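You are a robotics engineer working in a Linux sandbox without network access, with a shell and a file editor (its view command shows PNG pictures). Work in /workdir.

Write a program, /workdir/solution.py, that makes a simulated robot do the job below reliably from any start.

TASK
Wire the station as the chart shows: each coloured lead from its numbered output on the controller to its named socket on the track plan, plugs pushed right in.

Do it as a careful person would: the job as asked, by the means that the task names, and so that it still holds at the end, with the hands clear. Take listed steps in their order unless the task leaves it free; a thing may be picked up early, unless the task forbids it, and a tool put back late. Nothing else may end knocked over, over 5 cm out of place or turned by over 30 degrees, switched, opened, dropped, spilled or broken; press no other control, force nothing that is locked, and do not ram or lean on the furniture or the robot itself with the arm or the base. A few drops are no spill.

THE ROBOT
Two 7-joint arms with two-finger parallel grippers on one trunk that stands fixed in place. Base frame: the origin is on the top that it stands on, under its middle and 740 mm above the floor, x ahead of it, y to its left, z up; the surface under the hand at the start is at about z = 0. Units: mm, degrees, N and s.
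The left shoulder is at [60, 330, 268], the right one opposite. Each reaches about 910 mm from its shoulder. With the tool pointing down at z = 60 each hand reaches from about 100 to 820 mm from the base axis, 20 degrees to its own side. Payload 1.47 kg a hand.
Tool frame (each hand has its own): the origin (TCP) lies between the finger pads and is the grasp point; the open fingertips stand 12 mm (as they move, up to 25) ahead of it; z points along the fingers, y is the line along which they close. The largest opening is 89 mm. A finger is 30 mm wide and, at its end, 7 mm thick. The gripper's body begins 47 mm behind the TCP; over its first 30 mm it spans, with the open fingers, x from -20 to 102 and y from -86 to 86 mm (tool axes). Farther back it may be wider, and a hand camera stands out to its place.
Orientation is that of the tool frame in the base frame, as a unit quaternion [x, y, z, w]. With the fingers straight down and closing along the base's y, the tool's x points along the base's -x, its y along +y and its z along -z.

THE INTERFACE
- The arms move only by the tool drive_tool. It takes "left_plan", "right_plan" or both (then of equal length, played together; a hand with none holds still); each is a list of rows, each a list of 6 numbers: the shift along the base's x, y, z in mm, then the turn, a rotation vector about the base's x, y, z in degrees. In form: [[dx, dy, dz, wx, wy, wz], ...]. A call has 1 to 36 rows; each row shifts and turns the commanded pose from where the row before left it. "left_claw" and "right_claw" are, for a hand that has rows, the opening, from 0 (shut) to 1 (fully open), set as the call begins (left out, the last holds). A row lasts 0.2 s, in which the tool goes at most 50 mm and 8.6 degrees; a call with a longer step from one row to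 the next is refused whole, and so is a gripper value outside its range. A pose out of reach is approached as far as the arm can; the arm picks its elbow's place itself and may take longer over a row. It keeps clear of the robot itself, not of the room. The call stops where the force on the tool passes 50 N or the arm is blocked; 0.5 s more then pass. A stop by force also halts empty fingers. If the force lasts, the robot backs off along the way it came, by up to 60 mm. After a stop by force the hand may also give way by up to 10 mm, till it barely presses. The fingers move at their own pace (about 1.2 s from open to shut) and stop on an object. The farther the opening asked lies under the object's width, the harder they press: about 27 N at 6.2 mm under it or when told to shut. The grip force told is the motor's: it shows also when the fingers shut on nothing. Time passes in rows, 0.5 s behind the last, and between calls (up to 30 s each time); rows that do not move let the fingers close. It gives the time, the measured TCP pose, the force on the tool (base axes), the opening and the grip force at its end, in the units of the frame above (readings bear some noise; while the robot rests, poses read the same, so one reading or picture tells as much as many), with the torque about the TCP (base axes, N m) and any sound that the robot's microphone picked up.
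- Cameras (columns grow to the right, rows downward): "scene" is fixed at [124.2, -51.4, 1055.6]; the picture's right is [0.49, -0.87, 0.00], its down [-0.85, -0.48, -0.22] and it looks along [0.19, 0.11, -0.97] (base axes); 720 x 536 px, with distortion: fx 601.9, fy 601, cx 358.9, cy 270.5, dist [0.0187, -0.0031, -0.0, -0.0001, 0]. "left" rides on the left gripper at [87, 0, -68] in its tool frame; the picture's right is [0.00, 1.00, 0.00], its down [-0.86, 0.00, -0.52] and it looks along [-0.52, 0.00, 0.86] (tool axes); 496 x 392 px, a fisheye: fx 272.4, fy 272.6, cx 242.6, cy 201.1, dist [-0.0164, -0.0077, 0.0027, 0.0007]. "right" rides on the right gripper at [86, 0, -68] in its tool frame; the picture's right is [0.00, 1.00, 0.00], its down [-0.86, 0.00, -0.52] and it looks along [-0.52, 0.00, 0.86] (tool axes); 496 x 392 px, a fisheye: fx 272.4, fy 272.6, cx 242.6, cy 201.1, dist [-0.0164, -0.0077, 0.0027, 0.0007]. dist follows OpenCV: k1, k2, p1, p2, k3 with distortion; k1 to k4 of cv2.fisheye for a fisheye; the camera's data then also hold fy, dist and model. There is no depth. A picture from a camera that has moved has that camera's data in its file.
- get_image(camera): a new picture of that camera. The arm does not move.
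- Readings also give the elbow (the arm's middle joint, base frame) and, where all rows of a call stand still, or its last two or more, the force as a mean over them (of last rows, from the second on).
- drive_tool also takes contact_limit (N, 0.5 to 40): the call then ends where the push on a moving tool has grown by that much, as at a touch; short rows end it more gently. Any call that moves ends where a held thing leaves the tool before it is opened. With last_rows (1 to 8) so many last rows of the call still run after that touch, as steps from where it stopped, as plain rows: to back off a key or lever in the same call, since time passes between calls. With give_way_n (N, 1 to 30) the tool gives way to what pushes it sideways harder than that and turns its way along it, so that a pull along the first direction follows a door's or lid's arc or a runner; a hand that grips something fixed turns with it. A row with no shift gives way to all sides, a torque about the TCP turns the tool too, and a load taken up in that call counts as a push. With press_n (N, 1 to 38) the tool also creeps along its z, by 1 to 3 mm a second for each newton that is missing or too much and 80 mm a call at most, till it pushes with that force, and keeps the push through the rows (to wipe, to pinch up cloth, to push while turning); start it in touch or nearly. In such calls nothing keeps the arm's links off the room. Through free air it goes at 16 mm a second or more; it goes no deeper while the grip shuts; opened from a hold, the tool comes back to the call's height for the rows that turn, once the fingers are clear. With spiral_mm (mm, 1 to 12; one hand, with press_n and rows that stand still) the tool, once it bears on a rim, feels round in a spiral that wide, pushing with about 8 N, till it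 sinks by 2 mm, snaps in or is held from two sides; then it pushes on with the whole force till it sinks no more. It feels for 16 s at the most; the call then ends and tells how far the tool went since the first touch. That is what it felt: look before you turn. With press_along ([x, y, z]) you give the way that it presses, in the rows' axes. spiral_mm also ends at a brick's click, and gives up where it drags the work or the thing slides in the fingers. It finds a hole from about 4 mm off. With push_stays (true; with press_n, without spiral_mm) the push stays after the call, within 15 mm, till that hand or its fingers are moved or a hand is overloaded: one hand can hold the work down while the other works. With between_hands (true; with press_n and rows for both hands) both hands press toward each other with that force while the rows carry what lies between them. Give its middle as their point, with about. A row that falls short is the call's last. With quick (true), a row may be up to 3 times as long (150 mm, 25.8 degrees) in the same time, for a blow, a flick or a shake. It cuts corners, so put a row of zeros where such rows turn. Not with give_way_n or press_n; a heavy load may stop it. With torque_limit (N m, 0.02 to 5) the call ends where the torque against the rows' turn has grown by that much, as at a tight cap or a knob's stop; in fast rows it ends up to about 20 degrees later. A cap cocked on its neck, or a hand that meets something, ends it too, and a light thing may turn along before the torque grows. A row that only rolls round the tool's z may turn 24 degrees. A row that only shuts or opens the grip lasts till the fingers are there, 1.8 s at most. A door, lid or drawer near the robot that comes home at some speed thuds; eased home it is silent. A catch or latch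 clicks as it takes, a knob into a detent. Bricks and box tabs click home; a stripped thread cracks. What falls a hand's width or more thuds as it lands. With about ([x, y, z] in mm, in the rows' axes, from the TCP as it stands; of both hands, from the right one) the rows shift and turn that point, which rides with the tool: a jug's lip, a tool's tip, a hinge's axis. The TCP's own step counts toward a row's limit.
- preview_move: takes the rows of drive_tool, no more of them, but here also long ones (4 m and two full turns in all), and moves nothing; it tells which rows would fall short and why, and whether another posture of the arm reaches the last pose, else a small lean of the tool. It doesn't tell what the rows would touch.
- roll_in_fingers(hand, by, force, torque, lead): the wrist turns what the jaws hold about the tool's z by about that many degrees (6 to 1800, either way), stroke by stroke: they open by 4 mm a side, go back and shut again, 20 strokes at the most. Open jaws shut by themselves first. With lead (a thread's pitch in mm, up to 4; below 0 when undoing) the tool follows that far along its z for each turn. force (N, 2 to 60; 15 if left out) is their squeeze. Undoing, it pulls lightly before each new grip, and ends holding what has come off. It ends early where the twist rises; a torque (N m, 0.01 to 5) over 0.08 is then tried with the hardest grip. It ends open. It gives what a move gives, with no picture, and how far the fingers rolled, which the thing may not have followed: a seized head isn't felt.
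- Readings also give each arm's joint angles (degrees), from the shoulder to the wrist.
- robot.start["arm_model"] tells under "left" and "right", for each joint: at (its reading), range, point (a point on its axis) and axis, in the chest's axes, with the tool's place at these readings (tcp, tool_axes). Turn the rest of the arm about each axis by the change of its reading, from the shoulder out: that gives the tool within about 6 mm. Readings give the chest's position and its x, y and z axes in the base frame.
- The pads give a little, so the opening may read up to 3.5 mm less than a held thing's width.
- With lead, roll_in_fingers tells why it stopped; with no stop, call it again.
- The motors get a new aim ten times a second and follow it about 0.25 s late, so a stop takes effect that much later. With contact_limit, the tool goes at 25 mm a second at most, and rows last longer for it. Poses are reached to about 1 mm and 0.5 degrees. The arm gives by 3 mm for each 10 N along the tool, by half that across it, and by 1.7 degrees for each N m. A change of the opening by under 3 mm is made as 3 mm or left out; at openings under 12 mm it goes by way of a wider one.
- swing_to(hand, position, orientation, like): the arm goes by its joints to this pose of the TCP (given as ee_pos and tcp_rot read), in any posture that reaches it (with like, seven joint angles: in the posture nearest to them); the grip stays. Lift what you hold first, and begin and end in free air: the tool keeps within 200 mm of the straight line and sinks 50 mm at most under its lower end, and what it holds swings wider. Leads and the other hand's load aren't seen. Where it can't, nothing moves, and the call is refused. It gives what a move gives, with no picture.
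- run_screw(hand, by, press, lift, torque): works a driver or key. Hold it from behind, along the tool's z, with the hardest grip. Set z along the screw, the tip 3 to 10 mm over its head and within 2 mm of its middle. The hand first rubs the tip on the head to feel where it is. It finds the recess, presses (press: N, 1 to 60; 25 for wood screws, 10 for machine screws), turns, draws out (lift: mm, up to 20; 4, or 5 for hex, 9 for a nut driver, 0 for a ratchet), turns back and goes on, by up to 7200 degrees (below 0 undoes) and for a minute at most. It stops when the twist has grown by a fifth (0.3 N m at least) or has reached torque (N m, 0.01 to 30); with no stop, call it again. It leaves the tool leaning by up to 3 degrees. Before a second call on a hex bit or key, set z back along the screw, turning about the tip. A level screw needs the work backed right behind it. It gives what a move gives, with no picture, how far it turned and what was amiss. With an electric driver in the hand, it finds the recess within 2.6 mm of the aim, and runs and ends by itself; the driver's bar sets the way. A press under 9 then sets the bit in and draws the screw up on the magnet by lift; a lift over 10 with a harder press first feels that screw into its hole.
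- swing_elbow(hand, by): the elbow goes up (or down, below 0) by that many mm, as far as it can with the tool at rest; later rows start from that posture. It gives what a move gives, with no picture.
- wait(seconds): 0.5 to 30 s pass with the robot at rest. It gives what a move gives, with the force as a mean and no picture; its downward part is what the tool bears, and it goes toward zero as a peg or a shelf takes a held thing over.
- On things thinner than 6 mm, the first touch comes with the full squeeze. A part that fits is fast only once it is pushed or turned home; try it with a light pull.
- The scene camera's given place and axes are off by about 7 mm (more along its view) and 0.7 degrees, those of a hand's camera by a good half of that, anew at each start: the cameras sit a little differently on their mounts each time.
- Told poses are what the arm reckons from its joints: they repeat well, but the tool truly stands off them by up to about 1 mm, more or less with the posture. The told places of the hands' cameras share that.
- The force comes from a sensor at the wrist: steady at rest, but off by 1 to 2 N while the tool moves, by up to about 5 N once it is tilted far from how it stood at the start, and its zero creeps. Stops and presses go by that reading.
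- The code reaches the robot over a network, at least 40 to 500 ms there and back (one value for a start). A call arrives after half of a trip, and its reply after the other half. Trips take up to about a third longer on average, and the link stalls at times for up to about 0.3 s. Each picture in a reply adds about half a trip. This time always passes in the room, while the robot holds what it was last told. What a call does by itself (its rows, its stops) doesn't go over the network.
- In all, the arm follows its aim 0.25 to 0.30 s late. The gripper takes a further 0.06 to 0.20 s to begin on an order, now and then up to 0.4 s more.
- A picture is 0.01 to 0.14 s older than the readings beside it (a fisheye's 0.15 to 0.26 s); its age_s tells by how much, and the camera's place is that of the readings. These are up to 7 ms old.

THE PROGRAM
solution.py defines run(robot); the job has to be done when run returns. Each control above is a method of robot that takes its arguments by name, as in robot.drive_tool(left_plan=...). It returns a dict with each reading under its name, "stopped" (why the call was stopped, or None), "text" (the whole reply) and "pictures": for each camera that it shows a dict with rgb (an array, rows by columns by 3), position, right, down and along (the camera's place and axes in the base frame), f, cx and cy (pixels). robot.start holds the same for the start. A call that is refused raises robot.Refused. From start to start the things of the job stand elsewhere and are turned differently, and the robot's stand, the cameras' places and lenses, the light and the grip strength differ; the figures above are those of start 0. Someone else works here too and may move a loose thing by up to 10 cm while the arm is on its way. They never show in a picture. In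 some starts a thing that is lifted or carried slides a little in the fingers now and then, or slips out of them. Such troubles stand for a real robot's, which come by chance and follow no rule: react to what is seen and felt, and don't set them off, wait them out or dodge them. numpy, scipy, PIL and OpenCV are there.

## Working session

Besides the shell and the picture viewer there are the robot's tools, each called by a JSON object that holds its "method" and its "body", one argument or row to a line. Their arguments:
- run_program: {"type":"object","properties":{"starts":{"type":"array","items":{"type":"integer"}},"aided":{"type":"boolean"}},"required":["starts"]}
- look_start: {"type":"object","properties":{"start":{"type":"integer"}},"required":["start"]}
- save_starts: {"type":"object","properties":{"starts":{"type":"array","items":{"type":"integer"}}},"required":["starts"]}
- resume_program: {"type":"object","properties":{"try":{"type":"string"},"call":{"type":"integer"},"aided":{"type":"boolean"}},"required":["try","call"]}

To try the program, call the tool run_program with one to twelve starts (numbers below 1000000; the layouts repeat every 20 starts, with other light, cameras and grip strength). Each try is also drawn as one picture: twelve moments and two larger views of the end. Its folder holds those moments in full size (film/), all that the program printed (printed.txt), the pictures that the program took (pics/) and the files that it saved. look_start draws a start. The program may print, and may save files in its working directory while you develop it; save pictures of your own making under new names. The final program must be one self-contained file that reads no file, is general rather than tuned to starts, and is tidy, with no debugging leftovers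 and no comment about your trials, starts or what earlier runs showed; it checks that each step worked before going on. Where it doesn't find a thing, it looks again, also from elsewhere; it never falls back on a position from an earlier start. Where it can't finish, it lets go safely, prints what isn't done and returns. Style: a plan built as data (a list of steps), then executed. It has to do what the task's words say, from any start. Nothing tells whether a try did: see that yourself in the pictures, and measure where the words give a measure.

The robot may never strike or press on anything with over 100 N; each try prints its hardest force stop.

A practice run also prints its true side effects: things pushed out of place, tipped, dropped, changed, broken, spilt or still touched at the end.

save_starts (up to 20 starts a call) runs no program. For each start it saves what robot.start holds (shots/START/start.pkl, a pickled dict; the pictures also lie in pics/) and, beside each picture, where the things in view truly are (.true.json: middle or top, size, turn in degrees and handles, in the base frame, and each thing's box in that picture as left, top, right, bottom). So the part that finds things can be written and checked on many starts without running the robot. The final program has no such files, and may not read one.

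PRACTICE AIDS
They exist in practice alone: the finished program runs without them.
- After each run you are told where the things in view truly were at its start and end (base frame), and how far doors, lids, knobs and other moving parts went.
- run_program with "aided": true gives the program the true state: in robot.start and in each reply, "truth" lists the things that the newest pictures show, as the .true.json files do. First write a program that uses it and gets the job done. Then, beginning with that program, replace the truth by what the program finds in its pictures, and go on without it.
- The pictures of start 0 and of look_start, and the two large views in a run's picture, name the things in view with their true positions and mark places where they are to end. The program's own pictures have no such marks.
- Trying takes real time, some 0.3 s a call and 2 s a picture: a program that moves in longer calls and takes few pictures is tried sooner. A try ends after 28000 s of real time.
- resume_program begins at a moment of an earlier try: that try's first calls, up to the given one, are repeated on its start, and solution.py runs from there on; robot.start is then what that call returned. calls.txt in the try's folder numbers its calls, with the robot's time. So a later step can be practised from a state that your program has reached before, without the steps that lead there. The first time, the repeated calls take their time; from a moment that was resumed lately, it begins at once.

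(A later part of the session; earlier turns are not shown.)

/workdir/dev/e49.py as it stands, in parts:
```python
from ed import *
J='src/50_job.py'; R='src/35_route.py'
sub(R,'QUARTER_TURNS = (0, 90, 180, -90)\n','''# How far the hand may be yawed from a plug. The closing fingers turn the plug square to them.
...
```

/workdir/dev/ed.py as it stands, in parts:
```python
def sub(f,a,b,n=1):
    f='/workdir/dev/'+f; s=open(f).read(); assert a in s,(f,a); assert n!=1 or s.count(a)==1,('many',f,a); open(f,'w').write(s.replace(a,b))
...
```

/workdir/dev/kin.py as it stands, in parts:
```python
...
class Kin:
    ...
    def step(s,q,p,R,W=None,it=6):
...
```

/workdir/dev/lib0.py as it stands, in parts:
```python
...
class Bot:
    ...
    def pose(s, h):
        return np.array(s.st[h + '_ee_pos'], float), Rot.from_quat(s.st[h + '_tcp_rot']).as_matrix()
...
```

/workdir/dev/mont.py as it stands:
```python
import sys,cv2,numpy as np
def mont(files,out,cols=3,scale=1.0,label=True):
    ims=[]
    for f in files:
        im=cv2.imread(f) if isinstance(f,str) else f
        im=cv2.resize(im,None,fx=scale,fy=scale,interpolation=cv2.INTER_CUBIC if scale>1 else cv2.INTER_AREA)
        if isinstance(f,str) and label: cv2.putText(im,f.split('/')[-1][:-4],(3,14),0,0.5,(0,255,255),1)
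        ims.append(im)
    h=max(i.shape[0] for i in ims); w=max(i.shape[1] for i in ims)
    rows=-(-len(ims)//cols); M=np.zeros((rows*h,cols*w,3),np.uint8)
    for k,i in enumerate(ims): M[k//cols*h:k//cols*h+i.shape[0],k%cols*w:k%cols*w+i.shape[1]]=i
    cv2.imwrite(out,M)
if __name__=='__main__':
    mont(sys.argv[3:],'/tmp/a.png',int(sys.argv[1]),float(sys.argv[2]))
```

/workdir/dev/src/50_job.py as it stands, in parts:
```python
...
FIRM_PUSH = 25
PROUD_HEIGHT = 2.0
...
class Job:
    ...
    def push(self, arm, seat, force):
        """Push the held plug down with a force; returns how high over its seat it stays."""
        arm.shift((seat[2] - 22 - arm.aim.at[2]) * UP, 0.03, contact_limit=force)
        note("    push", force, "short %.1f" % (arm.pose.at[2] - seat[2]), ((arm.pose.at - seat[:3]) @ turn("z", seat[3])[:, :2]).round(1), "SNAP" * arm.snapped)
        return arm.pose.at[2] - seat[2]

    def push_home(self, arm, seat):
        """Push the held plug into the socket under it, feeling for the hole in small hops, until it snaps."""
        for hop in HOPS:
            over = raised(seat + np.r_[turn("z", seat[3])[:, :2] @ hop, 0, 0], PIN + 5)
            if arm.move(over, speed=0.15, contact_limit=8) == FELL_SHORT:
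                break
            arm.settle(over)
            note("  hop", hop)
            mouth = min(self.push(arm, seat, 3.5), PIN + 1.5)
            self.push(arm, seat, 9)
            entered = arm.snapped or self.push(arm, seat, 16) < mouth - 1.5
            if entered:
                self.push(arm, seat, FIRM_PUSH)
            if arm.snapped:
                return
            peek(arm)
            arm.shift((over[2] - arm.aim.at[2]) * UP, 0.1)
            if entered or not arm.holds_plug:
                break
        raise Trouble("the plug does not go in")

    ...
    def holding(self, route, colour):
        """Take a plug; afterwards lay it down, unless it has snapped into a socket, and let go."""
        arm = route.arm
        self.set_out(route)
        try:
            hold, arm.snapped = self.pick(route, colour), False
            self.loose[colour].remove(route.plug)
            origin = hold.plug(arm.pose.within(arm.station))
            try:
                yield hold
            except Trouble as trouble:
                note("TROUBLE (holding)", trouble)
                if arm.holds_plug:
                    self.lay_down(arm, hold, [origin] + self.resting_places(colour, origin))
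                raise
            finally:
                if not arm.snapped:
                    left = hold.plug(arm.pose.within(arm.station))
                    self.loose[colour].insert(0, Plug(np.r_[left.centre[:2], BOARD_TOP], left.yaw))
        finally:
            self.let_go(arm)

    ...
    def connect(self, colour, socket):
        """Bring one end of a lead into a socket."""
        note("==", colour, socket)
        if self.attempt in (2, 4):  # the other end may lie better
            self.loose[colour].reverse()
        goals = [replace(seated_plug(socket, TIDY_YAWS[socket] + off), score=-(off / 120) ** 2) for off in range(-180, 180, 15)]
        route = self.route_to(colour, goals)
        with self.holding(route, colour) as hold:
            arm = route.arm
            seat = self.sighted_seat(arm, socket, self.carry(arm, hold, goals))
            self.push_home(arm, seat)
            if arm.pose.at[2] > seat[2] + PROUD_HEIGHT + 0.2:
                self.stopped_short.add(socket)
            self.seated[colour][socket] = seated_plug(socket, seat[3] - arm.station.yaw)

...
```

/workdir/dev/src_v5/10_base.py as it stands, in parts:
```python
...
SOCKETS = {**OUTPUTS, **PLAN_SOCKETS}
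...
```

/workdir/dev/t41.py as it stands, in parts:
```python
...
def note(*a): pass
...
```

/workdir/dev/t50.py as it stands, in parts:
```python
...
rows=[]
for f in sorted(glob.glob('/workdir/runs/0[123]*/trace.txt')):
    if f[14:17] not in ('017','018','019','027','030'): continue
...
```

```bash
cd /workdir/runs; grep -v 'swing' 031_start87/trace.txt | cut -c1-170 | sed -n '1,90p' | grep -v 'look #'; grep 'seated?\|== press\|TROUBLE\|comb' 031_start87/trace.txt | cut -c1-260
```

```text
== white EAST
  plug? white 1 [189.3  61.8  44. ] yaw 269.3 pitch 0.0  0.74 0.79
  plug? white 2 [248.   98.5 106. ] yaw 272.1 pitch 3.2  0.68 0.68
  plug? white 2 [247.4  98.7 106.8] yaw 272.8 pitch 2.0  0.64 0.71
  plug? white 2 [  7.9 196.6  -6.2] yaw 166.1 pitch -9.9  0.63 0.55
  plug? white 2 [ 23.  183.8  16.2] yaw 256.9 pitch 66.7  0.53 0.58
  plug? white 2 [-26.3 275.6  16.8] yaw 291.5 pitch 11.3  0.85 0.70
  plug? white 2 [-26.  273.9  16.2] yaw 288.2 pitch 3.7  0.88 0.71


r 1.07 s-70 k20 | l 1.14 s-70 k10 | l 1.26 s55 k0 | l 1.54 s35 k20
   .32 t767 r n=3  at 176.9 285.1 89.5 err -0.2 -0.6 -0.1/0.1 F 0.9 0.2 0.4 op 28.1 J [48, 37, 32, 100, -7, 37, 130] 
   .33 t769 r n=4 {'contact_limit': 5} at 176.9 286.0 58.2 err -0.2 0.3 -0.4/0.1 F 0.3 -0.1 0.5 op 28.1 J [49, 40, 30, 101, -8, 33, 130] 
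   .34 t772 r n=10 {'contact_limit': 3.5} at 177.6 285.7 41.8 err 0.5 0.0 0.2/0.1 F 0.4 -0.2 0.4 op 28.1 J [50, 42, 30, 101, -8, 32, 129] 
   .35 t773 r n=1  at 177.6 285.7 41.9 err 0.5 0.0 0.3/0.1 F 0.5 -0.3 0.3 op 2.0 J [50, 42, 30, 101, -8, 32, 129] 
  carry yaw 140 cost 0.06 best 140
   .38 t783 r n=20 {'contact_limit': 15} at 215.3 285.8 155.5 err 0.5 -0.4 0.5/0.3 F 0.8 0.1 -0.1 op 2.0 J [41, 36, 37, 91, -3, 52, 113] 
   .39 t789 r n=29 {'contact_limit': 3.5} at 215.5 286.0 41.3 err 0.7 -0.2 18.1/0.3 F 0.9 -0.1 1.0 op 2.4 J [44, 47, 34, 94, -8, 39, 113] stopped in row 27 (right hand): 
   .40 t791 r n=1  at 215.1 285.8 41.8 err -0.4 -0.2 0.5/0.0 F 0.0 -0.9 1.8 op 23.2 J [44, 47, 34, 94, -8, 39, 113] 
   .41 t793 r n=5 {'contact_limit': 6} at 225.3 276.9 78.5 err -0.6 -0.4 -0.4/0.0 F 0.4 0.0 0.0 op 23.2 J [41, 42, 35, 95, -6, 42, 112] 
   .42 t797 r n=9 {'contact_limit': 6} at 225.7 277.2 155.6 err -0.2 -0.1 0.6/0.0 F 0.8 -0.1 0.0 op 23.2 J [40, 35, 37, 92, -2, 52, 112] 
  plug? white 2 [  8.4 263.3  13.4] yaw 275.4 pitch 3.5  0.64 0.57
  plug? white 2 [  8.3 264.5  14.8] yaw 274.8 pitch 1.0  0.74 0.58
  plug? white 2 [  8.4 263.4  16.5] yaw 275.8 pitch 2.8  0.83 0.68
l 1.47 s35 k20 | l 1.50 s30 k20 | r 1.99 s30 k20 | l 2.02 s25 k20
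   .70 t836 l n=3  at 202.2 300.9 95.0 err 0.1 -0.2 -0.6/0.3 F -0.8 -0.6 0.8 op 44.8 J [127, -55, -88, 150, -45, 110, -153] 
  close look [-0.5 -0.8  0. ] -0.4 0.79
   .73 t839 l n=1  at 201.6 299.7 85.8 err 0.1 -0.5 0.2/0.2 F -0.9 -0.7 0.7 op 28.1 J [129, -55, -90, 151, -46, 108, -153] 
   .74 t841 l n=4 {'contact_limit': 5} at 201.4 299.9 53.9 err -0.1 -0.3 -0.7/0.2 F -0.9 -0.5 1.1 op 28.1 J [133, -56, -98, 151, -51, 104, -152] 
   .75 t842 l n=2  at 201.8 299.9 54.4 err 0.2 -0.7 -1.0/0.2 F -0.7 -0.3 0.7 op 28.1 J [133, -56, -98, 150, -51, 105, -152] 
   .76 t845 l n=10 {'contact_limit': 3.5} at 202.2 299.8 38.9 err 0.7 -0.4 1.3/0.2 F -0.6 -0.8 1.5 op 28.1 J [135, -57, -102, 150, -53, 103, -151] stopped in row 10 (left
  down to [ 0.7 -0.4 -1.7] touched -0.2
   .77 t847 l n=1  at 202.1 299.9 39.1 err -0.1 0.1 0.2/0.2 F -1.3 -0.7 1.8 op 12.0 J [135, -57, -102, 150, -53, 103, -151] 
  carry yaw -60 cost 0.57 best -60
   .80 t867 l n=34 {'contact_limit': 15} at 286.2 -10.6 154.3 err -1.2 1.7 -0.7/0.2 F 0.7 1.6 0.8 op 12.0 J [125, -70, -75, 158, -98, 53, -125] 
  socket [-0.7 -0.2  0. ]
   .83 t872 l n=10 {'contact_limit': 8} at 286.1 -11.1 86.4 err -1.1 0.9 -0.5/0.2 F 0.7 1.5 0.8 op 12.0 J [130, -70, -90, 157, -115, 50, -118] 
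   .84 t873 l n=2  at 287.4 -11.9 86.6 err -0.8 1.0 -0.8/0.2 F 0.8 1.5 1.0 op 12.0 J [130, -70, -91, 157, -115, 50, -118] 
  hop (0, 0)
   .85 t875 l n=28 {'contact_limit': 3.5} at 286.4 -12.1 83.2 err -1.8 0.8 33.3/0.3 F 0.2 0.8 1.5 op 12.0 J [131, -70, -91, 157, -116, 50, -117] stopped in row 6 (left ha
    push 3.5 short 11.3 [-0.3 -0.7] 
   .86 t877 l n=25 {'contact_limit': 9} at 286.4 -11.9 80.9 err 0.0 0.2 31.0/0.3 F 0.2 1.7 3.0 op 12.0 J [131, -70, -92, 157, -117, 49, -117] stopped in row 6 (left hand)
    push 9 short 9.0 [-0.5 -0.6] 
   .87 t880 l n=23 {'contact_limit': 16} at 286.3 -12.5 73.8 err -0.1 -0.6 23.9/0.5 F 1.1 0.4 1.9 op 12.0 J [132, -69, -93, 157, -118, 49, -115] stopped in row 13 (left h
    push 16 short 1.9 [-0. -1.] SNAP
   .88 t883 l n=18 {'contact_limit': 25} at 286.4 -12.4 73.3 err 0.1 0.1 23.4/0.8 F 0.7 0.9 1.6 op 12.0 J [132, -69, -94, 157, -120, 48, -115] stopped in row 11 (left han
    push 25 short 1.4 [-0.  -0.9] SNAP
   .89 t884 l n=1  at 286.5 -11.5 73.5 err 0.1 0.9 0.2/0.6 F 0.8 1.5 0.8 op 22.8 J [132, -69, -94, 157, -119, 48, -115] 
   .90 t886 l n=5 {'contact_limit': 6} at 275.3 8.9 104.8 err 0.5 0.9 -0.9/0.6 F 0.9 1.1 0.8 op 22.8 J [122, -68, -85, 162, -110, 48, -120] 
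   .91 t889 l n=6 {'contact_limit': 6} at 276.0 9.0 154.9 err 1.2 1.0 -0.1/0.6 F 0.9 1.4 0.9 op 22.8 J [118, -69, -72, 162, -96, 50, -126] 
== yellow YARD
  plug? yellow 2 [  -6.  -328.3   17.7] yaw 0.1 pitch -2.7  1.00 0.86
  plug? yellow 2 [  -6.  -361.4   17.5] yaw -0.3 pitch -2.8  1.00 0.85
r 0.88 s25 k0 | r 1.02 s30 k0 | l 1.22 s30 k0 | r 1.23 s42 k0
   .103 t905 r n=3  at 198.8 -273.1 92.5 err 0.1 0.2 -0.3/0.3 F 0.8 0.4 -0.9 op 45.2 J [110, -56, -105, 140, -23, 97, -134] 
  close look [0.4 0.  0. ] -0.5 0.87
   .106 t908 r n=1  at 198.6 -273.3 83.4 err -0.4 0.1 0.6/0.1 F 1.0 0.4 -0.6 op 22.4 J [110, -56, -106, 140, -24, 96, -134] 
   .107 t910 r n=4 {'contact_limit': 5} at 199.0 -273.3 52.0 err -0.0 0.1 0.2/0.1 F 0.7 0.2 -0.4 op 22.0 J [114, -58, -112, 139, -27, 93, -134] 
   .108 t913 r n=10 {'contact_limit': 3.5} at 199.7 -273.3 36.3 err 0.7 0.1 1.5/0.1 F 0.7 0.4 0.1 op 22.4 J [116, -60, -115, 138, -29, 91, -134] stopped in row 10 (right 
  down to [ 0.7  0.1 -1.5] touched -0.5
   .109 t915 r n=1  at 199.7 -273.4 36.3 err 0.0 -0.1 0.0/0.1 F 0.7 0.4 -0.3 op 12.0 J [116, -60, -115, 138, -29, 91, -134] 
  carry yaw -75 cost 0.38 best -75
   .112 t934 r n=34 {'contact_limit': 15} at 361.8 -13.2 154.6 err 1.0 -0.8 -0.4/0.3 F -0.4 -0.1 -0.1 op 12.0 J [89, 13, -35, 116, -13, 69, -46] 
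  socket [ 2.3 -0.1  0. ]
   .115 t940 r n=10 {'contact_limit': 8} at 361.7 -13.5 86.8 err 0.6 0.0 -0.5/0.2 F -0.4 -0.1 0.9 op 12.0 J [88, 21, -35, 120, -9, 59, -46] 
  seated? {'MAIN': -1.0, 'output 3': 0.0, 'LAMPS': 0.5, 'output 6': 0.5, 'YARD': -0.5, 'output 2': 0.5, 'WEST': 0.0, 'output 5': 0.0, 'output 1': -0.5, 'LOOP': 0.5, 'output 7': -0.5, 'SIGNAL': 0.0, 'output 4': 1.5, 'EAST': 0.5}
== press orange output 6
  comb -1
  seated? {'MAIN': -1.0, 'output 3': 0.0, 'LAMPS': 0.5, 'output 6': 0.5, 'YARD': 0.0, 'output 2': 1.0, 'WEST': -0.5, 'output 5': -0.5, 'output 1': -0.5, 'LOOP': 0.0, 'output 7': -0.5, 'SIGNAL': -0.5, 'output 4': 1.5, 'EAST': 0.0}
```

```bash
cd /workdir/dev; cat > t51.py <<'E'
from load import *
from collections import defaultdict
rows=[]
for f in sorted(glob.glob('/workdir/runs/0[123]*/trace.txt')):
    if f[14:17] not in ('017','018','019','027'): continue
    short={}; key=None; first=None; F=None
    for l in open(f):
        if l.startswith('== '): key=l[3:].strip().split(' ',1)[1] if 'press' not in l else None; first=None
        m=re.search(r' F (\S+) (\S+) (\S+) op',l)
        if m: F=np.array([float(m[k]) for k in(1,2,3)])
        m=re.match(r'    push (\S+) short (\S+) .* SNAP',l)
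        if m and key:
            first=first or float(m[1]); short[key]=(first,float(m[2]),F)
        if l.startswith('  seated? {'):
            H=eval(l[10:].replace('inf','99'))
            for k in list(short):
                if k in H: rows.append((f[14:26],k,*short.pop(k),H[k]))
bias={k:np.median([r[5] for r in rows if r[1]==k]) for k in SOCKETS}; print(bias)
for first in (3.5,9,16,25):
    R=[r for r in rows if r[2]==first]
    if R:
        d=np.array([r[5]-bias[r[1]] for r in R]); print(first,len(R),'resid mean %.2f'%np.clip(d,-2,2.5).mean(),np.percentile(d,[10,50,90]),'short %.2f'%np.mean([r[3] for r in R]))
for r in rows:
    if r[2]==25: print(r[0],r[1],r[3],r[4],r[5]-bias[r[1]])
E
python3 t51.py | sed 's/np.float64//g' | head -60
```

```text
{'output 1': (-1.0), 'output 2': (0.5), 'output 3': (0.0), 'output 4': (1.0), 'output 5': (0.0), 'output 6': (0.75), 'output 7': (-1.0), 'LAMPS': (0.25), 'WEST': (-0.5), 'LOOP': (0.5), 'MAIN': (-1.0), 'YARD': (-0.75), 'EAST': (1.0), 'SIGNAL': (0.5)}
16 327 resid mean 0.02 [-0.5  0.   0.5] short 0.45
25 8 resid mean 0.25 [-0.07  0.    0.82] short 1.04
018_start61/ output 5 1.3 [0.9 0.1 1. ] 0.5
018_start64/ EAST 1.2 [-2.1  1.1  1.9] 0.0
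018_start69/ EAST 0.5 [-4.2  3.5  0.9] 0.0
018_start72/ MAIN -0.4 [ 0.8 -1.3  0.5] 0.0
018_start72/ output 6 1.1 [-2.7  1.1  1. ] -0.25
027_start87/ output 4 1.9 [-0.7  2.7  6.3] 1.0
027_start87/ YARD 1.5 [0.3 2.7 0.9] 0.75
027_start90/ output 7 1.2 [-1.9  0.6 -2. ] 0.0
```

```bash
cd /workdir/dev; cat > e50.py <<'E'
from ed import *
J='src/50_job.py'
sub(J,'''            if entered:
                self.push(arm, seat, FIRM_PUSH)
            if arm.snapped:
                return
''','''            if entered and not arm.snapped:
                self.push(arm, seat, FIRM_PUSH)
            if arm.snapped:
                return self.push(arm, seat, FIRM_PUSH)
''')
sub(J,'''feeling for the hole in small hops, until it snaps."""''','''feeling for the hole in small hops, until it snaps.

        Returns how high over its seat it stays.
        """''')
sub(J,'''            self.push_home(arm, seat)
            if arm.pose.at[2] > seat[2] + PROUD_HEIGHT + 0.2:
''','''            if self.push_home(arm, seat) > PROUD_HEIGHT + 0.2:
''')
sub(J,'''                except Trouble as trouble:
                    note("TROUBLE", trouble)
''','''                except (Trouble, ValueError, cv2.error) as trouble:  # the last two: a picture that yields no fit
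                    note("TROUBLE", trouble)
                    print(f"Could not {step.purpose}: {trouble}")
''')
E
python3 e50.py && ./build.sh && rm -rf src_v6 && cp -r src src_v6
```

```text
1522 ../solution.py
```

{"method": "run_program", "body": {
  "starts": [101,104,105,107,108,109,112,114,115,116,123,137]
}}

```text
start 101: the program ran to its end; ended at 1085 s after 600 calls; force stops 0; side effects: none; picture: runs/032_start101/film.png
truly, at the start (base frame, mm): red lead middle [362.0, -194.0, 14.0]; red plug middle [252.0, -174.0, 18.0], turned 89.0 degrees; red plug middle [252.0, -207.0, 18.0], turned 89.0 degrees; blue lead middle [373.0, 284.0, 14.0]; blue plug middle [264.0, 302.0, 18.0], turned 89.0 degrees; blue plug middle [263.0, 269.0, 18.0], turned 89.0 degrees; yellow lead middle [359.0, -334.0, 14.0]; yellow plug middle [249.0, -314.0, 18.0], turned 89.0 degrees; yellow plug middle [248.0, -347.0, 18.0], turned 89.0 degrees; green lead middle [372.0, 216.0, 14.0]; green plug middle [262.0, 235.0, 18.0], turned 89.0 degrees; green plug middle [261.0, 202.0, 18.0], turned 89.0 degrees; white lead middle [375.0, 350.0, 14.0]; white plug middle [265.0, 369.0, 18.0], turned 89.0 degrees; white plug middle [265.0, 336.0, 18.0], turned 89.0 degrees; purple lead middle [361.0, -264.0, 14.0]
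truly, at the end (base frame, mm): red lead middle [311.0, -26.0, 82.0]; red plug middle [375.0, 11.0, 51.0], turned 63.0 degrees; red plug middle [264.0, 56.0, 62.0], turned 103.0 degrees; blue lead middle [374.0, 80.0, 68.0]; blue plug middle [416.0, 15.0, 51.0], turned -16.0 degrees; blue plug middle [266.0, 140.0, 62.0], turned 102.0 degrees; yellow lead middle [331.0, -23.0, 101.0]; yellow plug middle [441.0, -75.0, 51.0], turned 13.0 degrees; yellow plug middle [265.0, 98.0, 61.0], turned 104.0 degrees; green lead middle [331.0, 63.0, 67.0]; green plug middle [262.0, -28.0, 61.0], turned 15.0 degrees; green plug middle [378.0, 96.0, 51.0], turned 45.0 degrees; white lead middle [360.0, -4.0, 92.0]; white plug middle [374.0, -74.0, 51.0], turned 29.0 degrees; white plug middle [263.0, 14.0, 61.0], turned 104.0 degrees; purple lead middle [353.0, -70.0, 77.0]
The station is wired.
cpu 56 t 1085 calls 586

start 104: the program ran to its end; ended at 1097 s after 598 calls; force stops 0; side effects: none; picture: runs/032_start104/film.png
truly, at the start (base frame, mm): red lead middle [384.0, -239.0, 14.0]; red plug middle [273.0, -229.0, 18.0], turned 94.0 degrees; red plug middle [275.0, -262.0, 18.0], turned 94.0 degrees; blue lead middle [355.0, 238.0, 14.0]; blue plug middle [244.0, 247.0, 18.0], turned 94.0 degrees; blue plug middle [246.0, 214.0, 18.0], turned 94.0 degrees; yellow lead middle [393.0, -379.0, 14.0]; yellow plug middle [282.0, -369.0, 18.0], turned 94.0 degrees; yellow plug middle [284.0, -402.0, 18.0], turned 94.0 degrees; green lead middle [359.0, 170.0, 14.0]; green plug middle [248.0, 180.0, 18.0], turned 94.0 degrees; green plug middle [250.0, 147.0, 18.0], turned 94.0 degrees; white lead middle [351.0, 304.0, 14.0]; white plug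 middle [240.0, 314.0, 18.0], turned 94.0 degrees; white plug middle [242.0, 281.0, 18.0], turned 94.0 degrees; purple lead middle [389.0, -309.0, 14.0]
truly, at the end (base frame, mm): red lead middle [320.0, -75.0, 83.0]; red plug middle [380.0, -34.0, 51.0], turned 68.0 degrees; red plug middle [265.0, 1.0, 61.0], turned 108.0 degrees; blue lead middle [373.0, 35.0, 68.0]; blue plug middle [420.0, -26.0, 51.0], turned -11.0 degrees; blue plug middle [260.0, 85.0, 61.0], turned 108.0 degrees; yellow lead middle [340.0, -72.0, 99.0]; yellow plug middle [453.0, -114.0, 51.0], turned 18.0 degrees; yellow plug middle [262.0, 43.0, 62.0], turned 109.0 degrees; green lead middle [332.0, 13.0, 66.0]; green plug middle [270.0, -82.0, 61.0], turned 5.0 degrees; green plug middle [375.0, 51.0, 51.0], turned 48.0 degrees; white lead middle [366.0, -49.0, 88.0]; white plug middle [385.0, -118.0, 51.0], turned 34.0 degrees; white plug middle [268.0, -41.0, 61.0], turned 109.0 degrees; purple lead middle [364.0, -117.0, 77.0]
The station is wired.
cpu 56 t 1097 calls 584

start 105: the program ran to its end; ended at 1050 s after 603 calls; force stops 0; side effects: none; picture: runs/032_start105/film.png
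truly, at the start (base frame, mm): red lead middle [321.0, -198.0, 14.0]; red plug middle [211.0, -179.0, 18.0], turned 88.0 degrees; red plug middle [210.0, -212.0, 18.0], turned 88.0 degrees; blue lead middle [333.0, 279.0, 14.0]; blue plug middle [224.0, 298.0, 18.0], turned 88.0 degrees; blue plug middle [223.0, 265.0, 18.0], turned 88.0 degrees; yellow lead middle [317.0, -339.0, 14.0]; yellow plug middle [207.0, -319.0, 18.0], turned 88.0 degrees; yellow plug middle [207.0, -352.0, 18.0], turned 88.0 degrees; green lead middle [332.0, 211.0, 14.0]; green plug middle [222.0, 231.0, 18.0], turned 88.0 degrees; green plug middle [221.0, 198.0, 18.0], turned 88.0 degrees; white lead middle [335.0, 345.0, 14.0]; white plug middle [226.0, 365.0, 18.0], turned 88.0 degrees; white plug middle [225.0, 332.0, 18.0], turned 88.0 degrees; purple lead middle [319.0, -269.0, 14.0]
truly, at the end (base frame, mm): red lead middle [281.0, -20.0, 63.0]; red plug middle [335.0, 6.0, 51.0], turned 78.0 degrees; red plug middle [223.0, 51.0, 61.0], turned 133.0 degrees; blue lead middle [334.0, 76.0, 68.0]; blue plug middle [375.0, 10.0, 51.0], turned -16.0 degrees; blue plug middle [226.0, 135.0, 61.0], turned 103.0 degrees; yellow lead middle [290.0, -29.0, 101.0]; yellow plug middle [401.0, -81.0, 51.0], turned 13.0 degrees; yellow plug middle [224.0, 93.0, 61.0], turned 88.0 degrees; green lead middle [293.0, 57.0, 70.0]; green plug middle [221.0, -33.0, 61.0], turned 15.0 degrees; green plug middle [337.0, 91.0, 51.0], turned 44.0 degrees; white lead middle [323.0, -9.0, 89.0]; white plug middle [333.0, -79.0, 52.0], turned 30.0 degrees; white plug middle [222.0, 9.0, 61.0], turned 118.0 degrees; purple lead middle [303.0, -65.0, 89.0]
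The station is wired.
cpu 58 t 1050 calls 589

start 107: the program ran to its end; ended at 1371 s after 616 calls; force stops 0; side effects: none; picture: runs/032_start107/film.png
truly, at the start (base frame, mm): red lead middle [288.0, -150.0, 14.0]; red plug middle [178.0, -134.0, 18.0], turned 90.0 degrees; red plug middle [178.0, -166.0, 18.0], turned 90.0 degrees; blue lead middle [288.0, 327.0, 14.0]; blue plug middle [178.0, 343.0, 18.0], turned 90.0 degrees; blue plug middle [178.0, 311.0, 18.0], turned 90.0 degrees; yellow lead middle [289.0, -290.0, 14.0]; yellow plug middle [178.0, -274.0, 18.0], turned 90.0 degrees; yellow plug middle [178.0, -306.0, 18.0], turned 90.0 degrees; green lead middle [288.0, 260.0, 14.0]; green plug middle [178.0, 276.0, 18.0], turned 90.0 degrees; green plug middle [178.0, 243.0, 18.0], turned 90.0 degrees; white lead middle [288.0, 394.0, 14.0]; white plug middle [178.0, 410.0, 18.0], turned 90.0 degrees; white plug middle [178.0, 377.0, 18.0], turned 90.0 degrees; purple lead middle [289.0, -220.0, 14.0]
truly, at the end (base frame, mm): red lead middle [251.0, 29.0, 68.0]; red plug middle [297.0, 55.0, 51.0], turned 94.0 degrees; red plug middle [184.0, 97.0, 61.0], turned 164.0 degrees; blue lead middle [294.0, 125.0, 70.0]; blue plug middle [337.0, 60.0, 51.0], turned 29.0 degrees; blue plug middle [184.0, 181.0, 61.0], turned 134.0 degrees; yellow lead middle [251.0, 18.0, 106.0]; yellow plug middle [365.0, -30.0, 51.0], turned 14.0 degrees; yellow plug middle [184.0, 139.0, 61.0], turned 105.0 degrees; green lead middle [273.0, 27.0, 92.0]; green plug middle [184.0, 13.0, 62.0], turned 46.0 degrees; green plug middle [297.0, 139.0, 51.0], turned 74.0 degrees; white lead middle [277.0, 40.0, 86.0]; white plug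 middle [297.0, -30.0, 51.0], turned 31.0 degrees; white plug middle [184.0, 55.0, 61.0], turned 75.0 degrees; purple lead middle [268.0, -18.0, 83.0]
The station is wired.
cpu 55 t 1371 calls 602

start 108: the program ran to its end; ended at 1077 s after 606 calls; force stops 0; side effects: none; picture: runs/032_start108/film.png
truly, at the start (base frame, mm): red lead middle [358.0, -139.0, 14.0]; red plug middle [248.0, -121.0, 18.0], turned 90.0 degrees; red plug middle [248.0, -154.0, 18.0], turned 90.0 degrees; blue lead middle [361.0, 339.0, 14.0]; blue plug middle [251.0, 356.0, 18.0], turned 90.0 degrees; blue plug middle [251.0, 323.0, 18.0], turned 90.0 degrees; yellow lead middle [357.0, -279.0, 14.0]; yellow plug middle [247.0, -261.0, 18.0], turned 90.0 degrees; yellow plug middle [247.0, -294.0, 18.0], turned 90.0 degrees; green lead middle [361.0, 271.0, 14.0]; green plug middle [251.0, 289.0, 18.0], turned 90.0 degrees; green plug middle [251.0, 256.0, 18.0], turned 90.0 degrees; white lead middle [362.0, 405.0, 14.0]; white plug middle [252.0, 423.0, 18.0], turned 90.0 degrees; white plug middle [251.0, 390.0, 18.0], turned 90.0 degrees; purple lead middle [358.0, -209.0, 14.0]
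truly, at the end (base frame, mm): red lead middle [320.0, 35.0, 69.0]; red plug middle [368.0, 66.0, 51.0], turned 94.0 degrees; red plug middle [255.0, 109.0, 61.0], turned 120.0 degrees; blue lead middle [367.0, 137.0, 68.0]; blue plug middle [408.0, 71.0, 51.0], turned -15.0 degrees; blue plug middle [256.0, 193.0, 61.0], turned 104.0 degrees; yellow lead middle [324.0, 32.0, 98.0]; yellow plug middle [435.0, -19.0, 51.0], turned 14.0 degrees; yellow plug middle [256.0, 151.0, 62.0], turned 104.0 degrees; green lead middle [318.0, 126.0, 74.0]; green plug middle [255.0, 25.0, 61.0], turned 120.0 degrees; green plug middle [369.0, 151.0, 51.0], turned 44.0 degrees; white lead middle [351.0, 51.0, 86.0]; white plug middle [367.0, -19.0, 51.0], turned 30.0 degrees; white plug middle [255.0, 67.0, 62.0], turned 89.0 degrees; purple lead middle [338.0, -6.0, 84.0]
The station is wired.
cpu 57 t 1077 calls 592

start 109: the program ran to its end; ended at 1253 s after 596 calls; force stops 0; side effects: none; picture: runs/032_start109/film.png
truly, at the start (base frame, mm): red lead middle [327.0, -246.0, 14.0]; red plug middle [218.0, -225.0, 18.0], turned 88.0 degrees; red plug middle [217.0, -257.0, 18.0], turned 88.0 degrees; blue lead middle [347.0, 231.0, 14.0]; blue plug middle [238.0, 252.0, 18.0], turned 88.0 degrees; blue plug middle [237.0, 219.0, 18.0], turned 88.0 degrees; yellow lead middle [322.0, -386.0, 14.0]; yellow plug middle [212.0, -364.0, 18.0], turned 88.0 degrees; yellow plug middle [211.0, -397.0, 18.0], turned 88.0 degrees; green lead middle [344.0, 164.0, 14.0]; green plug middle [235.0, 185.0, 18.0], turned 88.0 degrees; green plug middle [234.0, 152.0, 18.0], turned 88.0 degrees; white lead middle [350.0, 298.0, 14.0]; white plug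 middle [241.0, 319.0, 18.0], turned 88.0 degrees; white plug middle [239.0, 286.0, 18.0], turned 88.0 degrees; purple lead middle [325.0, -316.0, 14.0]
truly, at the end (base frame, mm): red lead middle [285.0, -73.0, 82.0]; red plug middle [345.0, -41.0, 51.0], turned 61.0 degrees; red plug middle [234.0, 5.0, 61.0], turned 118.0 degrees; blue lead middle [345.0, 29.0, 68.0]; blue plug middle [385.0, -38.0, 51.0], turned -18.0 degrees; blue plug middle [237.0, 89.0, 61.0], turned 87.0 degrees; yellow lead middle [298.0, -76.0, 101.0]; yellow plug middle [409.0, -129.0, 51.0], turned 12.0 degrees; yellow plug middle [236.0, 47.0, 61.0], turned 72.0 degrees; green lead middle [301.0, 11.0, 68.0]; green plug middle [230.0, -78.0, 61.0], turned 14.0 degrees; green plug middle [348.0, 44.0, 51.0], turned 42.0 degrees; white lead middle [329.0, -56.0, 89.0]; white plug middle [341.0, -126.0, 51.0], turned 28.0 degrees; white plug middle [232.0, -37.0, 61.0], turned 103.0 degrees; purple lead middle [321.0, -122.0, 77.0]
The station is wired.
cpu 57 t 1253 calls 582

start 112: the program ran to its end; ended at 1256 s after 600 calls; force stops 0; side effects: none; picture: runs/032_start112/film.png
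truly, at the start (base frame, mm): red lead middle [338.0, -200.0, 14.0]; red plug middle [228.0, -183.0, 18.0], turned 90.0 degrees; red plug middle [228.0, -216.0, 18.0], turned 90.0 degrees; blue lead middle [338.0, 277.0, 14.0]; blue plug middle [228.0, 294.0, 18.0], turned 90.0 degrees; blue plug middle [228.0, 261.0, 18.0], turned 90.0 degrees; yellow lead middle [339.0, -340.0, 14.0]; yellow plug middle [228.0, -323.0, 18.0], turned 90.0 degrees; yellow plug middle [228.0, -356.0, 18.0], turned 90.0 degrees; green lead middle [338.0, 210.0, 14.0]; green plug middle [228.0, 227.0, 18.0], turned 90.0 degrees; green plug middle [228.0, 194.0, 18.0], turned 90.0 degrees; white lead middle [338.0, 344.0, 14.0]; white plug middle [228.0, 361.0, 18.0], turned 90.0 degrees; white plug middle [228.0, 328.0, 18.0], turned 90.0 degrees; purple lead middle [339.0, -270.0, 14.0]
truly, at the end (base frame, mm): red lead middle [283.0, -38.0, 95.0]; red plug middle [347.0, 5.0, 51.0], turned 64.0 degrees; red plug middle [234.0, 47.0, 62.0], turned 75.0 degrees; blue lead middle [345.0, 75.0, 68.0]; blue plug middle [387.0, 10.0, 51.0], turned -15.0 degrees; blue plug middle [234.0, 131.0, 61.0], turned 104.0 degrees; yellow lead middle [307.0, -24.0, 100.0]; yellow plug middle [415.0, -80.0, 51.0], turned 14.0 degrees; yellow plug middle [234.0, 89.0, 61.0], turned 165.0 degrees; green lead middle [302.0, 55.0, 67.0]; green plug middle [234.0, -37.0, 61.0], turned 16.0 degrees; green plug middle [347.0, 90.0, 51.0], turned 45.0 degrees; white lead middle [335.0, -10.0, 88.0]; white plug middle [347.0, -80.0, 51.0], turned 30.0 degrees; white plug middle [234.0, 5.0, 61.0], turned 120.0 degrees; purple lead middle [327.0, -76.0, 79.0]
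The station is wired.
cpu 60 t 1256 calls 586

start 114: the program ran to its end; ended at 1259 s after 725 calls; force stops 0; side effects: none; picture: runs/032_start114/film.png
truly, at the start (base frame, mm): red lead middle [288.0, -250.0, 14.0]; red plug middle [178.0, -233.0, 18.0], turned 90.0 degrees; red plug middle [178.0, -266.0, 18.0], turned 90.0 degrees; blue lead middle [288.0, 227.0, 14.0]; blue plug middle [178.0, 244.0, 18.0], turned 90.0 degrees; blue plug middle [178.0, 211.0, 18.0], turned 90.0 degrees; yellow lead middle [289.0, -390.0, 14.0]; yellow plug middle [178.0, -373.0, 18.0], turned 90.0 degrees; yellow plug middle [178.0, -406.0, 18.0], turned 90.0 degrees; green lead middle [288.0, 160.0, 14.0]; green plug middle [178.0, 177.0, 18.0], turned 90.0 degrees; green plug middle [178.0, 144.0, 18.0], turned 90.0 degrees; white lead middle [288.0, 294.0, 14.0]; white plug middle [178.0, 311.0, 18.0], turned 90.0 degrees; white plug middle [178.0, 278.0, 18.0], turned 90.0 degrees; purple lead middle [289.0, -320.0, 14.0]
truly, at the end (base frame, mm): red lead middle [241.0, -76.0, 73.0]; red plug middle [297.0, -45.0, 51.0], turned 78.0 degrees; red plug middle [184.0, -3.0, 61.0], turned 134.0 degrees; blue lead middle [295.0, 28.0, 73.0]; blue plug middle [337.0, -40.0, 51.0], turned 15.0 degrees; blue plug middle [184.0, 81.0, 61.0], turned 75.0 degrees; yellow lead middle [252.0, -82.0, 107.0]; yellow plug middle [365.0, -130.0, 51.0], turned 15.0 degrees; yellow plug middle [184.0, 39.0, 61.0], turned 75.0 degrees; green lead middle [256.0, 4.0, 70.0]; green plug middle [184.0, -87.0, 61.0], turned 1.0 degrees; green plug middle [297.0, 40.0, 51.0], turned 44.0 degrees; white lead middle [282.0, -60.0, 86.0]; white plug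 middle [297.0, -130.0, 51.0], turned 31.0 degrees; white plug middle [184.0, -45.0, 61.0], turned 105.0 degrees; purple lead middle [279.0, -130.0, 79.0]
Could not plug the green lead into output 5: the fingers met something over the plug
Could not plug the green lead into output 5: the fingers met something over the plug
The station is wired.
cpu 68 t 1259 calls 703

start 115: the program ran to its end; ended at 1040 s after 599 calls; force stops 0; side effects: none; picture: runs/032_start115/film.png
truly, at the start (base frame, mm): red lead middle [363.0, -245.0, 14.0]; red plug middle [253.0, -225.0, 18.0], turned 88.0 degrees; red plug middle [252.0, -258.0, 18.0], turned 88.0 degrees; blue lead middle [378.0, 232.0, 14.0]; blue plug middle [268.0, 252.0, 18.0], turned 88.0 degrees; blue plug middle [267.0, 219.0, 18.0], turned 88.0 degrees; yellow lead middle [359.0, -385.0, 14.0]; yellow plug middle [249.0, -365.0, 18.0], turned 88.0 degrees; yellow plug middle [248.0, -398.0, 18.0], turned 88.0 degrees; green lead middle [376.0, 165.0, 14.0]; green plug middle [266.0, 185.0, 18.0], turned 88.0 degrees; green plug middle [265.0, 152.0, 18.0], turned 88.0 degrees; white lead middle [380.0, 299.0, 14.0]; white plug middle [271.0, 319.0, 18.0], turned 88.0 degrees; white plug middle [270.0, 286.0, 18.0], turned 88.0 degrees; purple lead middle [361.0, -315.0, 14.0]
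truly, at the end (base frame, mm): red lead middle [316.0, -78.0, 90.0]; red plug middle [378.0, -40.0, 51.0], turned 62.0 degrees; red plug middle [266.0, 5.0, 61.0], turned 102.0 degrees; blue lead middle [377.0, 29.0, 68.0]; blue plug middle [418.0, -37.0, 51.0], turned -17.0 degrees; blue plug middle [269.0, 89.0, 61.0], turned 103.0 degrees; yellow lead middle [333.0, -74.0, 101.0]; yellow plug middle [443.0, -128.0, 51.0], turned 13.0 degrees; yellow plug middle [268.0, 47.0, 61.0], turned 103.0 degrees; green lead middle [336.0, 10.0, 68.0]; green plug middle [264.0, -79.0, 61.0], turned -1.0 degrees; green plug middle [381.0, 44.0, 51.0], turned 43.0 degrees; white lead middle [362.0, -55.0, 89.0]; white plug middle [375.0, -125.0, 51.0], turned 28.0 degrees; white plug middle [265.0, -37.0, 61.0], turned 103.0 degrees; purple lead middle [353.0, -121.0, 77.0]
The station is wired.
cpu 60 t 1040 calls 585

start 116: the program ran to its end; ended at 1078 s after 600 calls; force stops 0; side effects: none; picture: runs/032_start116/film.png
truly, at the start (base frame, mm): red lead middle [389.0, -236.0, 14.0]; red plug middle [278.0, -224.0, 18.0], turned 92.0 degrees; red plug middle [280.0, -257.0, 18.0], turned 92.0 degrees; blue lead middle [369.0, 241.0, 14.0]; blue plug middle [259.0, 252.0, 18.0], turned 92.0 degrees; blue plug middle [260.0, 219.0, 18.0], turned 92.0 degrees; yellow lead middle [395.0, -377.0, 14.0]; yellow plug middle [284.0, -364.0, 18.0], turned 92.0 degrees; yellow plug middle [285.0, -397.0, 18.0], turned 92.0 degrees; green lead middle [372.0, 173.0, 14.0]; green plug middle [261.0, 185.0, 18.0], turned 92.0 degrees; green plug middle [263.0, 152.0, 18.0], turned 92.0 degrees; white lead middle [366.0, 307.0, 14.0]; white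 plug middle [256.0, 319.0, 18.0], turned 92.0 degrees; white plug middle [257.0, 286.0, 18.0], turned 92.0 degrees; purple lead middle [392.0, -307.0, 14.0]
truly, at the end (base frame, mm): red lead middle [329.0, -73.0, 84.0]; red plug middle [389.0, -31.0, 52.0], turned 67.0 degrees; red plug middle [275.0, 6.0, 61.0], turned 107.0 degrees; blue lead middle [378.0, 39.0, 69.0]; blue plug middle [429.0, -25.0, 51.0], turned -13.0 degrees; blue plug middle [271.0, 90.0, 61.0], turned 107.0 degrees; yellow lead middle [347.0, -69.0, 100.0]; yellow plug middle [460.0, -113.0, 51.0], turned 17.0 degrees; yellow plug middle [273.0, 48.0, 61.0], turned 108.0 degrees; green lead middle [342.0, 17.0, 66.0]; green plug middle [278.0, -78.0, 61.0], turned 3.0 degrees; green plug middle [386.0, 54.0, 51.0], turned 48.0 degrees; white lead middle [375.0, -47.0, 90.0]; white plug middle [393.0, -116.0, 51.0], turned 33.0 degrees; white plug middle [276.0, -36.0, 61.0], turned 108.0 degrees; purple lead middle [370.0, -115.0, 77.0]
The station is wired.
cpu 57 t 1078 calls 586

start 123: the program ran to its end; ended at 1330 s after 788 calls; force stops 0; side effects: none; picture: runs/032_start123/film.png
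truly, at the start (base frame, mm): red lead middle [309.0, -141.0, 14.0]; red plug middle [199.0, -122.0, 18.0], turned 89.0 degrees; red plug middle [198.0, -155.0, 18.0], turned 89.0 degrees; blue lead middle [317.0, 336.0, 14.0]; blue plug middle [207.0, 355.0, 18.0], turned 89.0 degrees; blue plug middle [207.0, 322.0, 18.0], turned 89.0 degrees; yellow lead middle [307.0, -281.0, 14.0]; yellow plug middle [197.0, -262.0, 18.0], turned 89.0 degrees; yellow plug middle [196.0, -295.0, 18.0], turned 89.0 degrees; green lead middle [316.0, 269.0, 14.0]; green plug middle [206.0, 288.0, 18.0], turned 89.0 degrees; green plug middle [206.0, 255.0, 18.0], turned 89.0 degrees; white lead middle [318.0, 403.0, 14.0]; white plug middle [209.0, 422.0, 18.0], turned 89.0 degrees; white plug middle [208.0, 389.0, 18.0], turned 89.0 degrees; purple lead middle [308.0, -211.0, 14.0]
truly, at the end (base frame, mm): red lead middle [279.0, 121.0, 76.0]; red plug middle [321.0, 64.0, 52.0], turned 93.0 degrees; red plug middle [209.0, 108.0, 61.0], turned 151.0 degrees; blue lead middle [307.0, 126.0, 71.0]; blue plug middle [361.0, 68.0, 51.0], turned 29.0 degrees; blue plug middle [210.0, 192.0, 62.0], turned 149.0 degrees; yellow lead middle [277.0, 30.0, 99.0]; yellow plug middle [388.0, -22.0, 51.0], turned 13.0 degrees; yellow plug middle [210.0, 150.0, 61.0], turned 104.0 degrees; green lead middle [288.0, 208.0, 54.0]; green plug middle [323.0, 148.0, 53.0], turned 150.0 degrees; green plug middle [332.0, 348.0, 18.0], turned -25.0 degrees; white lead middle [267.0, -20.0, 66.0]; white plug middle [320.0, -21.0, 52.0], turned 13.0 degrees; white plug middle [208.0, 66.0, 61.0], turned 88.0 degrees; purple lead middle [284.0, -7.0, 74.0]
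Could not plug the green lead into WEST: the right arm finds no free way
Could not push the green plug right into output 5: the fingers did not close on the plug
Could not push the green plug right into output 5: the fingers did not close on the plug
Could not push the green plug right into output 5: the fingers did not close on the plug
Could not push the green plug right into output 5: the fingers did not close on the plug
The station is wired.
cpu 70 t 1330 calls 772

start 137: the program ran to its end; ended at 1062 s after 605 calls; force stops 0; side effects: none; picture: runs/032_start137/film.png
truly, at the start (base frame, mm): red lead middle [392.0, -87.0, 14.0]; red plug middle [281.0, -76.0, 18.0], turned 93.0 degrees; red plug middle [283.0, -109.0, 18.0], turned 93.0 degrees; blue lead middle [368.0, 390.0, 14.0]; blue plug middle [258.0, 400.0, 18.0], turned 93.0 degrees; blue plug middle [259.0, 367.0, 18.0], turned 93.0 degrees; yellow lead middle [399.0, -227.0, 14.0]; yellow plug middle [288.0, -216.0, 18.0], turned 93.0 degrees; yellow plug middle [290.0, -249.0, 18.0], turned 93.0 degrees; green lead middle [372.0, 322.0, 14.0]; green plug middle [261.0, 334.0, 18.0], turned 93.0 degrees; green plug middle [263.0, 301.0, 18.0], turned 93.0 degrees; white lead middle [365.0, 456.0, 14.0]; white plug middle [254.0, 467.0, 18.0], turned 93.0 degrees; white plug middle [256.0, 434.0, 18.0], turned 93.0 degrees; purple lead middle [396.0, -157.0, 14.0]
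truly, at the end (base frame, mm): red lead middle [339.0, 89.0, 62.0]; red plug middle [391.0, 118.0, 51.0], turned 81.0 degrees; red plug middle [276.0, 154.0, 61.0], turned 137.0 degrees; blue lead middle [384.0, 190.0, 68.0]; blue plug middle [430.0, 125.0, 51.0], turned 18.0 degrees; blue plug middle [272.0, 238.0, 61.0], turned 153.0 degrees; yellow lead middle [352.0, 81.0, 95.0]; yellow plug middle [463.0, 37.0, 51.0], turned 17.0 degrees; yellow plug middle [274.0, 196.0, 61.0], turned 108.0 degrees; green lead middle [343.0, 170.0, 65.0]; green plug middle [280.0, 71.0, 62.0], turned 19.0 degrees; green plug middle [386.0, 203.0, 51.0], turned 48.0 degrees; white lead middle [376.0, 103.0, 85.0]; white plug middle [395.0, 34.0, 51.0], turned 33.0 degrees; white plug middle [278.0, 113.0, 61.0], turned 108.0 degrees; purple lead middle [365.0, 46.0, 90.0]
The station is wired.
cpu 57 t 1062 calls 589
```

```bash
cd /workdir; ls; ls dev dev/src; wc -l dev/src/*; cat dev/build.sh; ls runs | tail -20
```

```text
__pycache__
dev
pics
runs
shots
solution.py
start0
dev:
ba0.pkl
ba0.py
build.sh
cam.py
charts.pkl
dbg.py
dry.py
e1.py
e2.py
e3.py
e46.py
e47.py
e48.py
e49.py
e50.py
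ed.py
g1.py
g2.py
g3.py
g4.py
g5.py
h_fork.py
h_probe.py
h_res.py
h_state.py
h_sweep.py
h_twist.py
inject.py
insp.py
iset.py
kin.py
lib0.py
load.py
mk5.py
mkres.py
mkset.py
mont.py
set17.pkl
set18.pkl
sm.py
src
src_v1
src_v2
src_v3
src_v4
src_v4b
src_v5
src_v6
state.py
survey5.pkl
t1.py
t10.py
t11.py
t12.py
t13.py
t14.py
t15.py
t16.py
t17.py
t18.py
t19.py
t2.py
t20.py
t21.py
t22.py
t23.py
t24.py
t25.py
t26.py
t27.py
t28.py
t29.py
t3.py
t30.py
t31.py
t32.py
t33.py
t34.py
t35.py
t36.py
t37.py
t38.py
t39.py
t4.py
t40.py
t41.py
t42.py
t43.py
t44.py
t45.py
t46.py
t47.py
t48.py
t49.py
t4x.py
t5.py
t50.py
t51.py
t6.py
t7.py
t8.py
t9.py
tr.sh
tr2.sh

dev/src:
10_base.py
20_plugs.py
22_chart.py
25_room.py
30_arm.py
35_route.py
50_job.py
  277 dev/src/10_base.py
  225 dev/src/20_plugs.py
   69 dev/src/22_chart.py
  157 dev/src/25_room.py
  148 dev/src/30_arm.py
  110 dev/src/35_route.py
  495 dev/src/50_job.py
 1481 total
#!/bin/bash
cd /workdir/dev; cat src/*.py $@ dbg.py > ../solution.py; python3 -m py_compile ../solution.py && wc -l ../solution.py
027_start94
027_start97
027_start98
027_start99
028_start87
029_start7
030_start87
031_start87
032_start101
032_start104
032_start105
032_start107
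032_start108
032_start109
032_start112
032_start114
032_start115
032_start116
032_start123
032_start137
```

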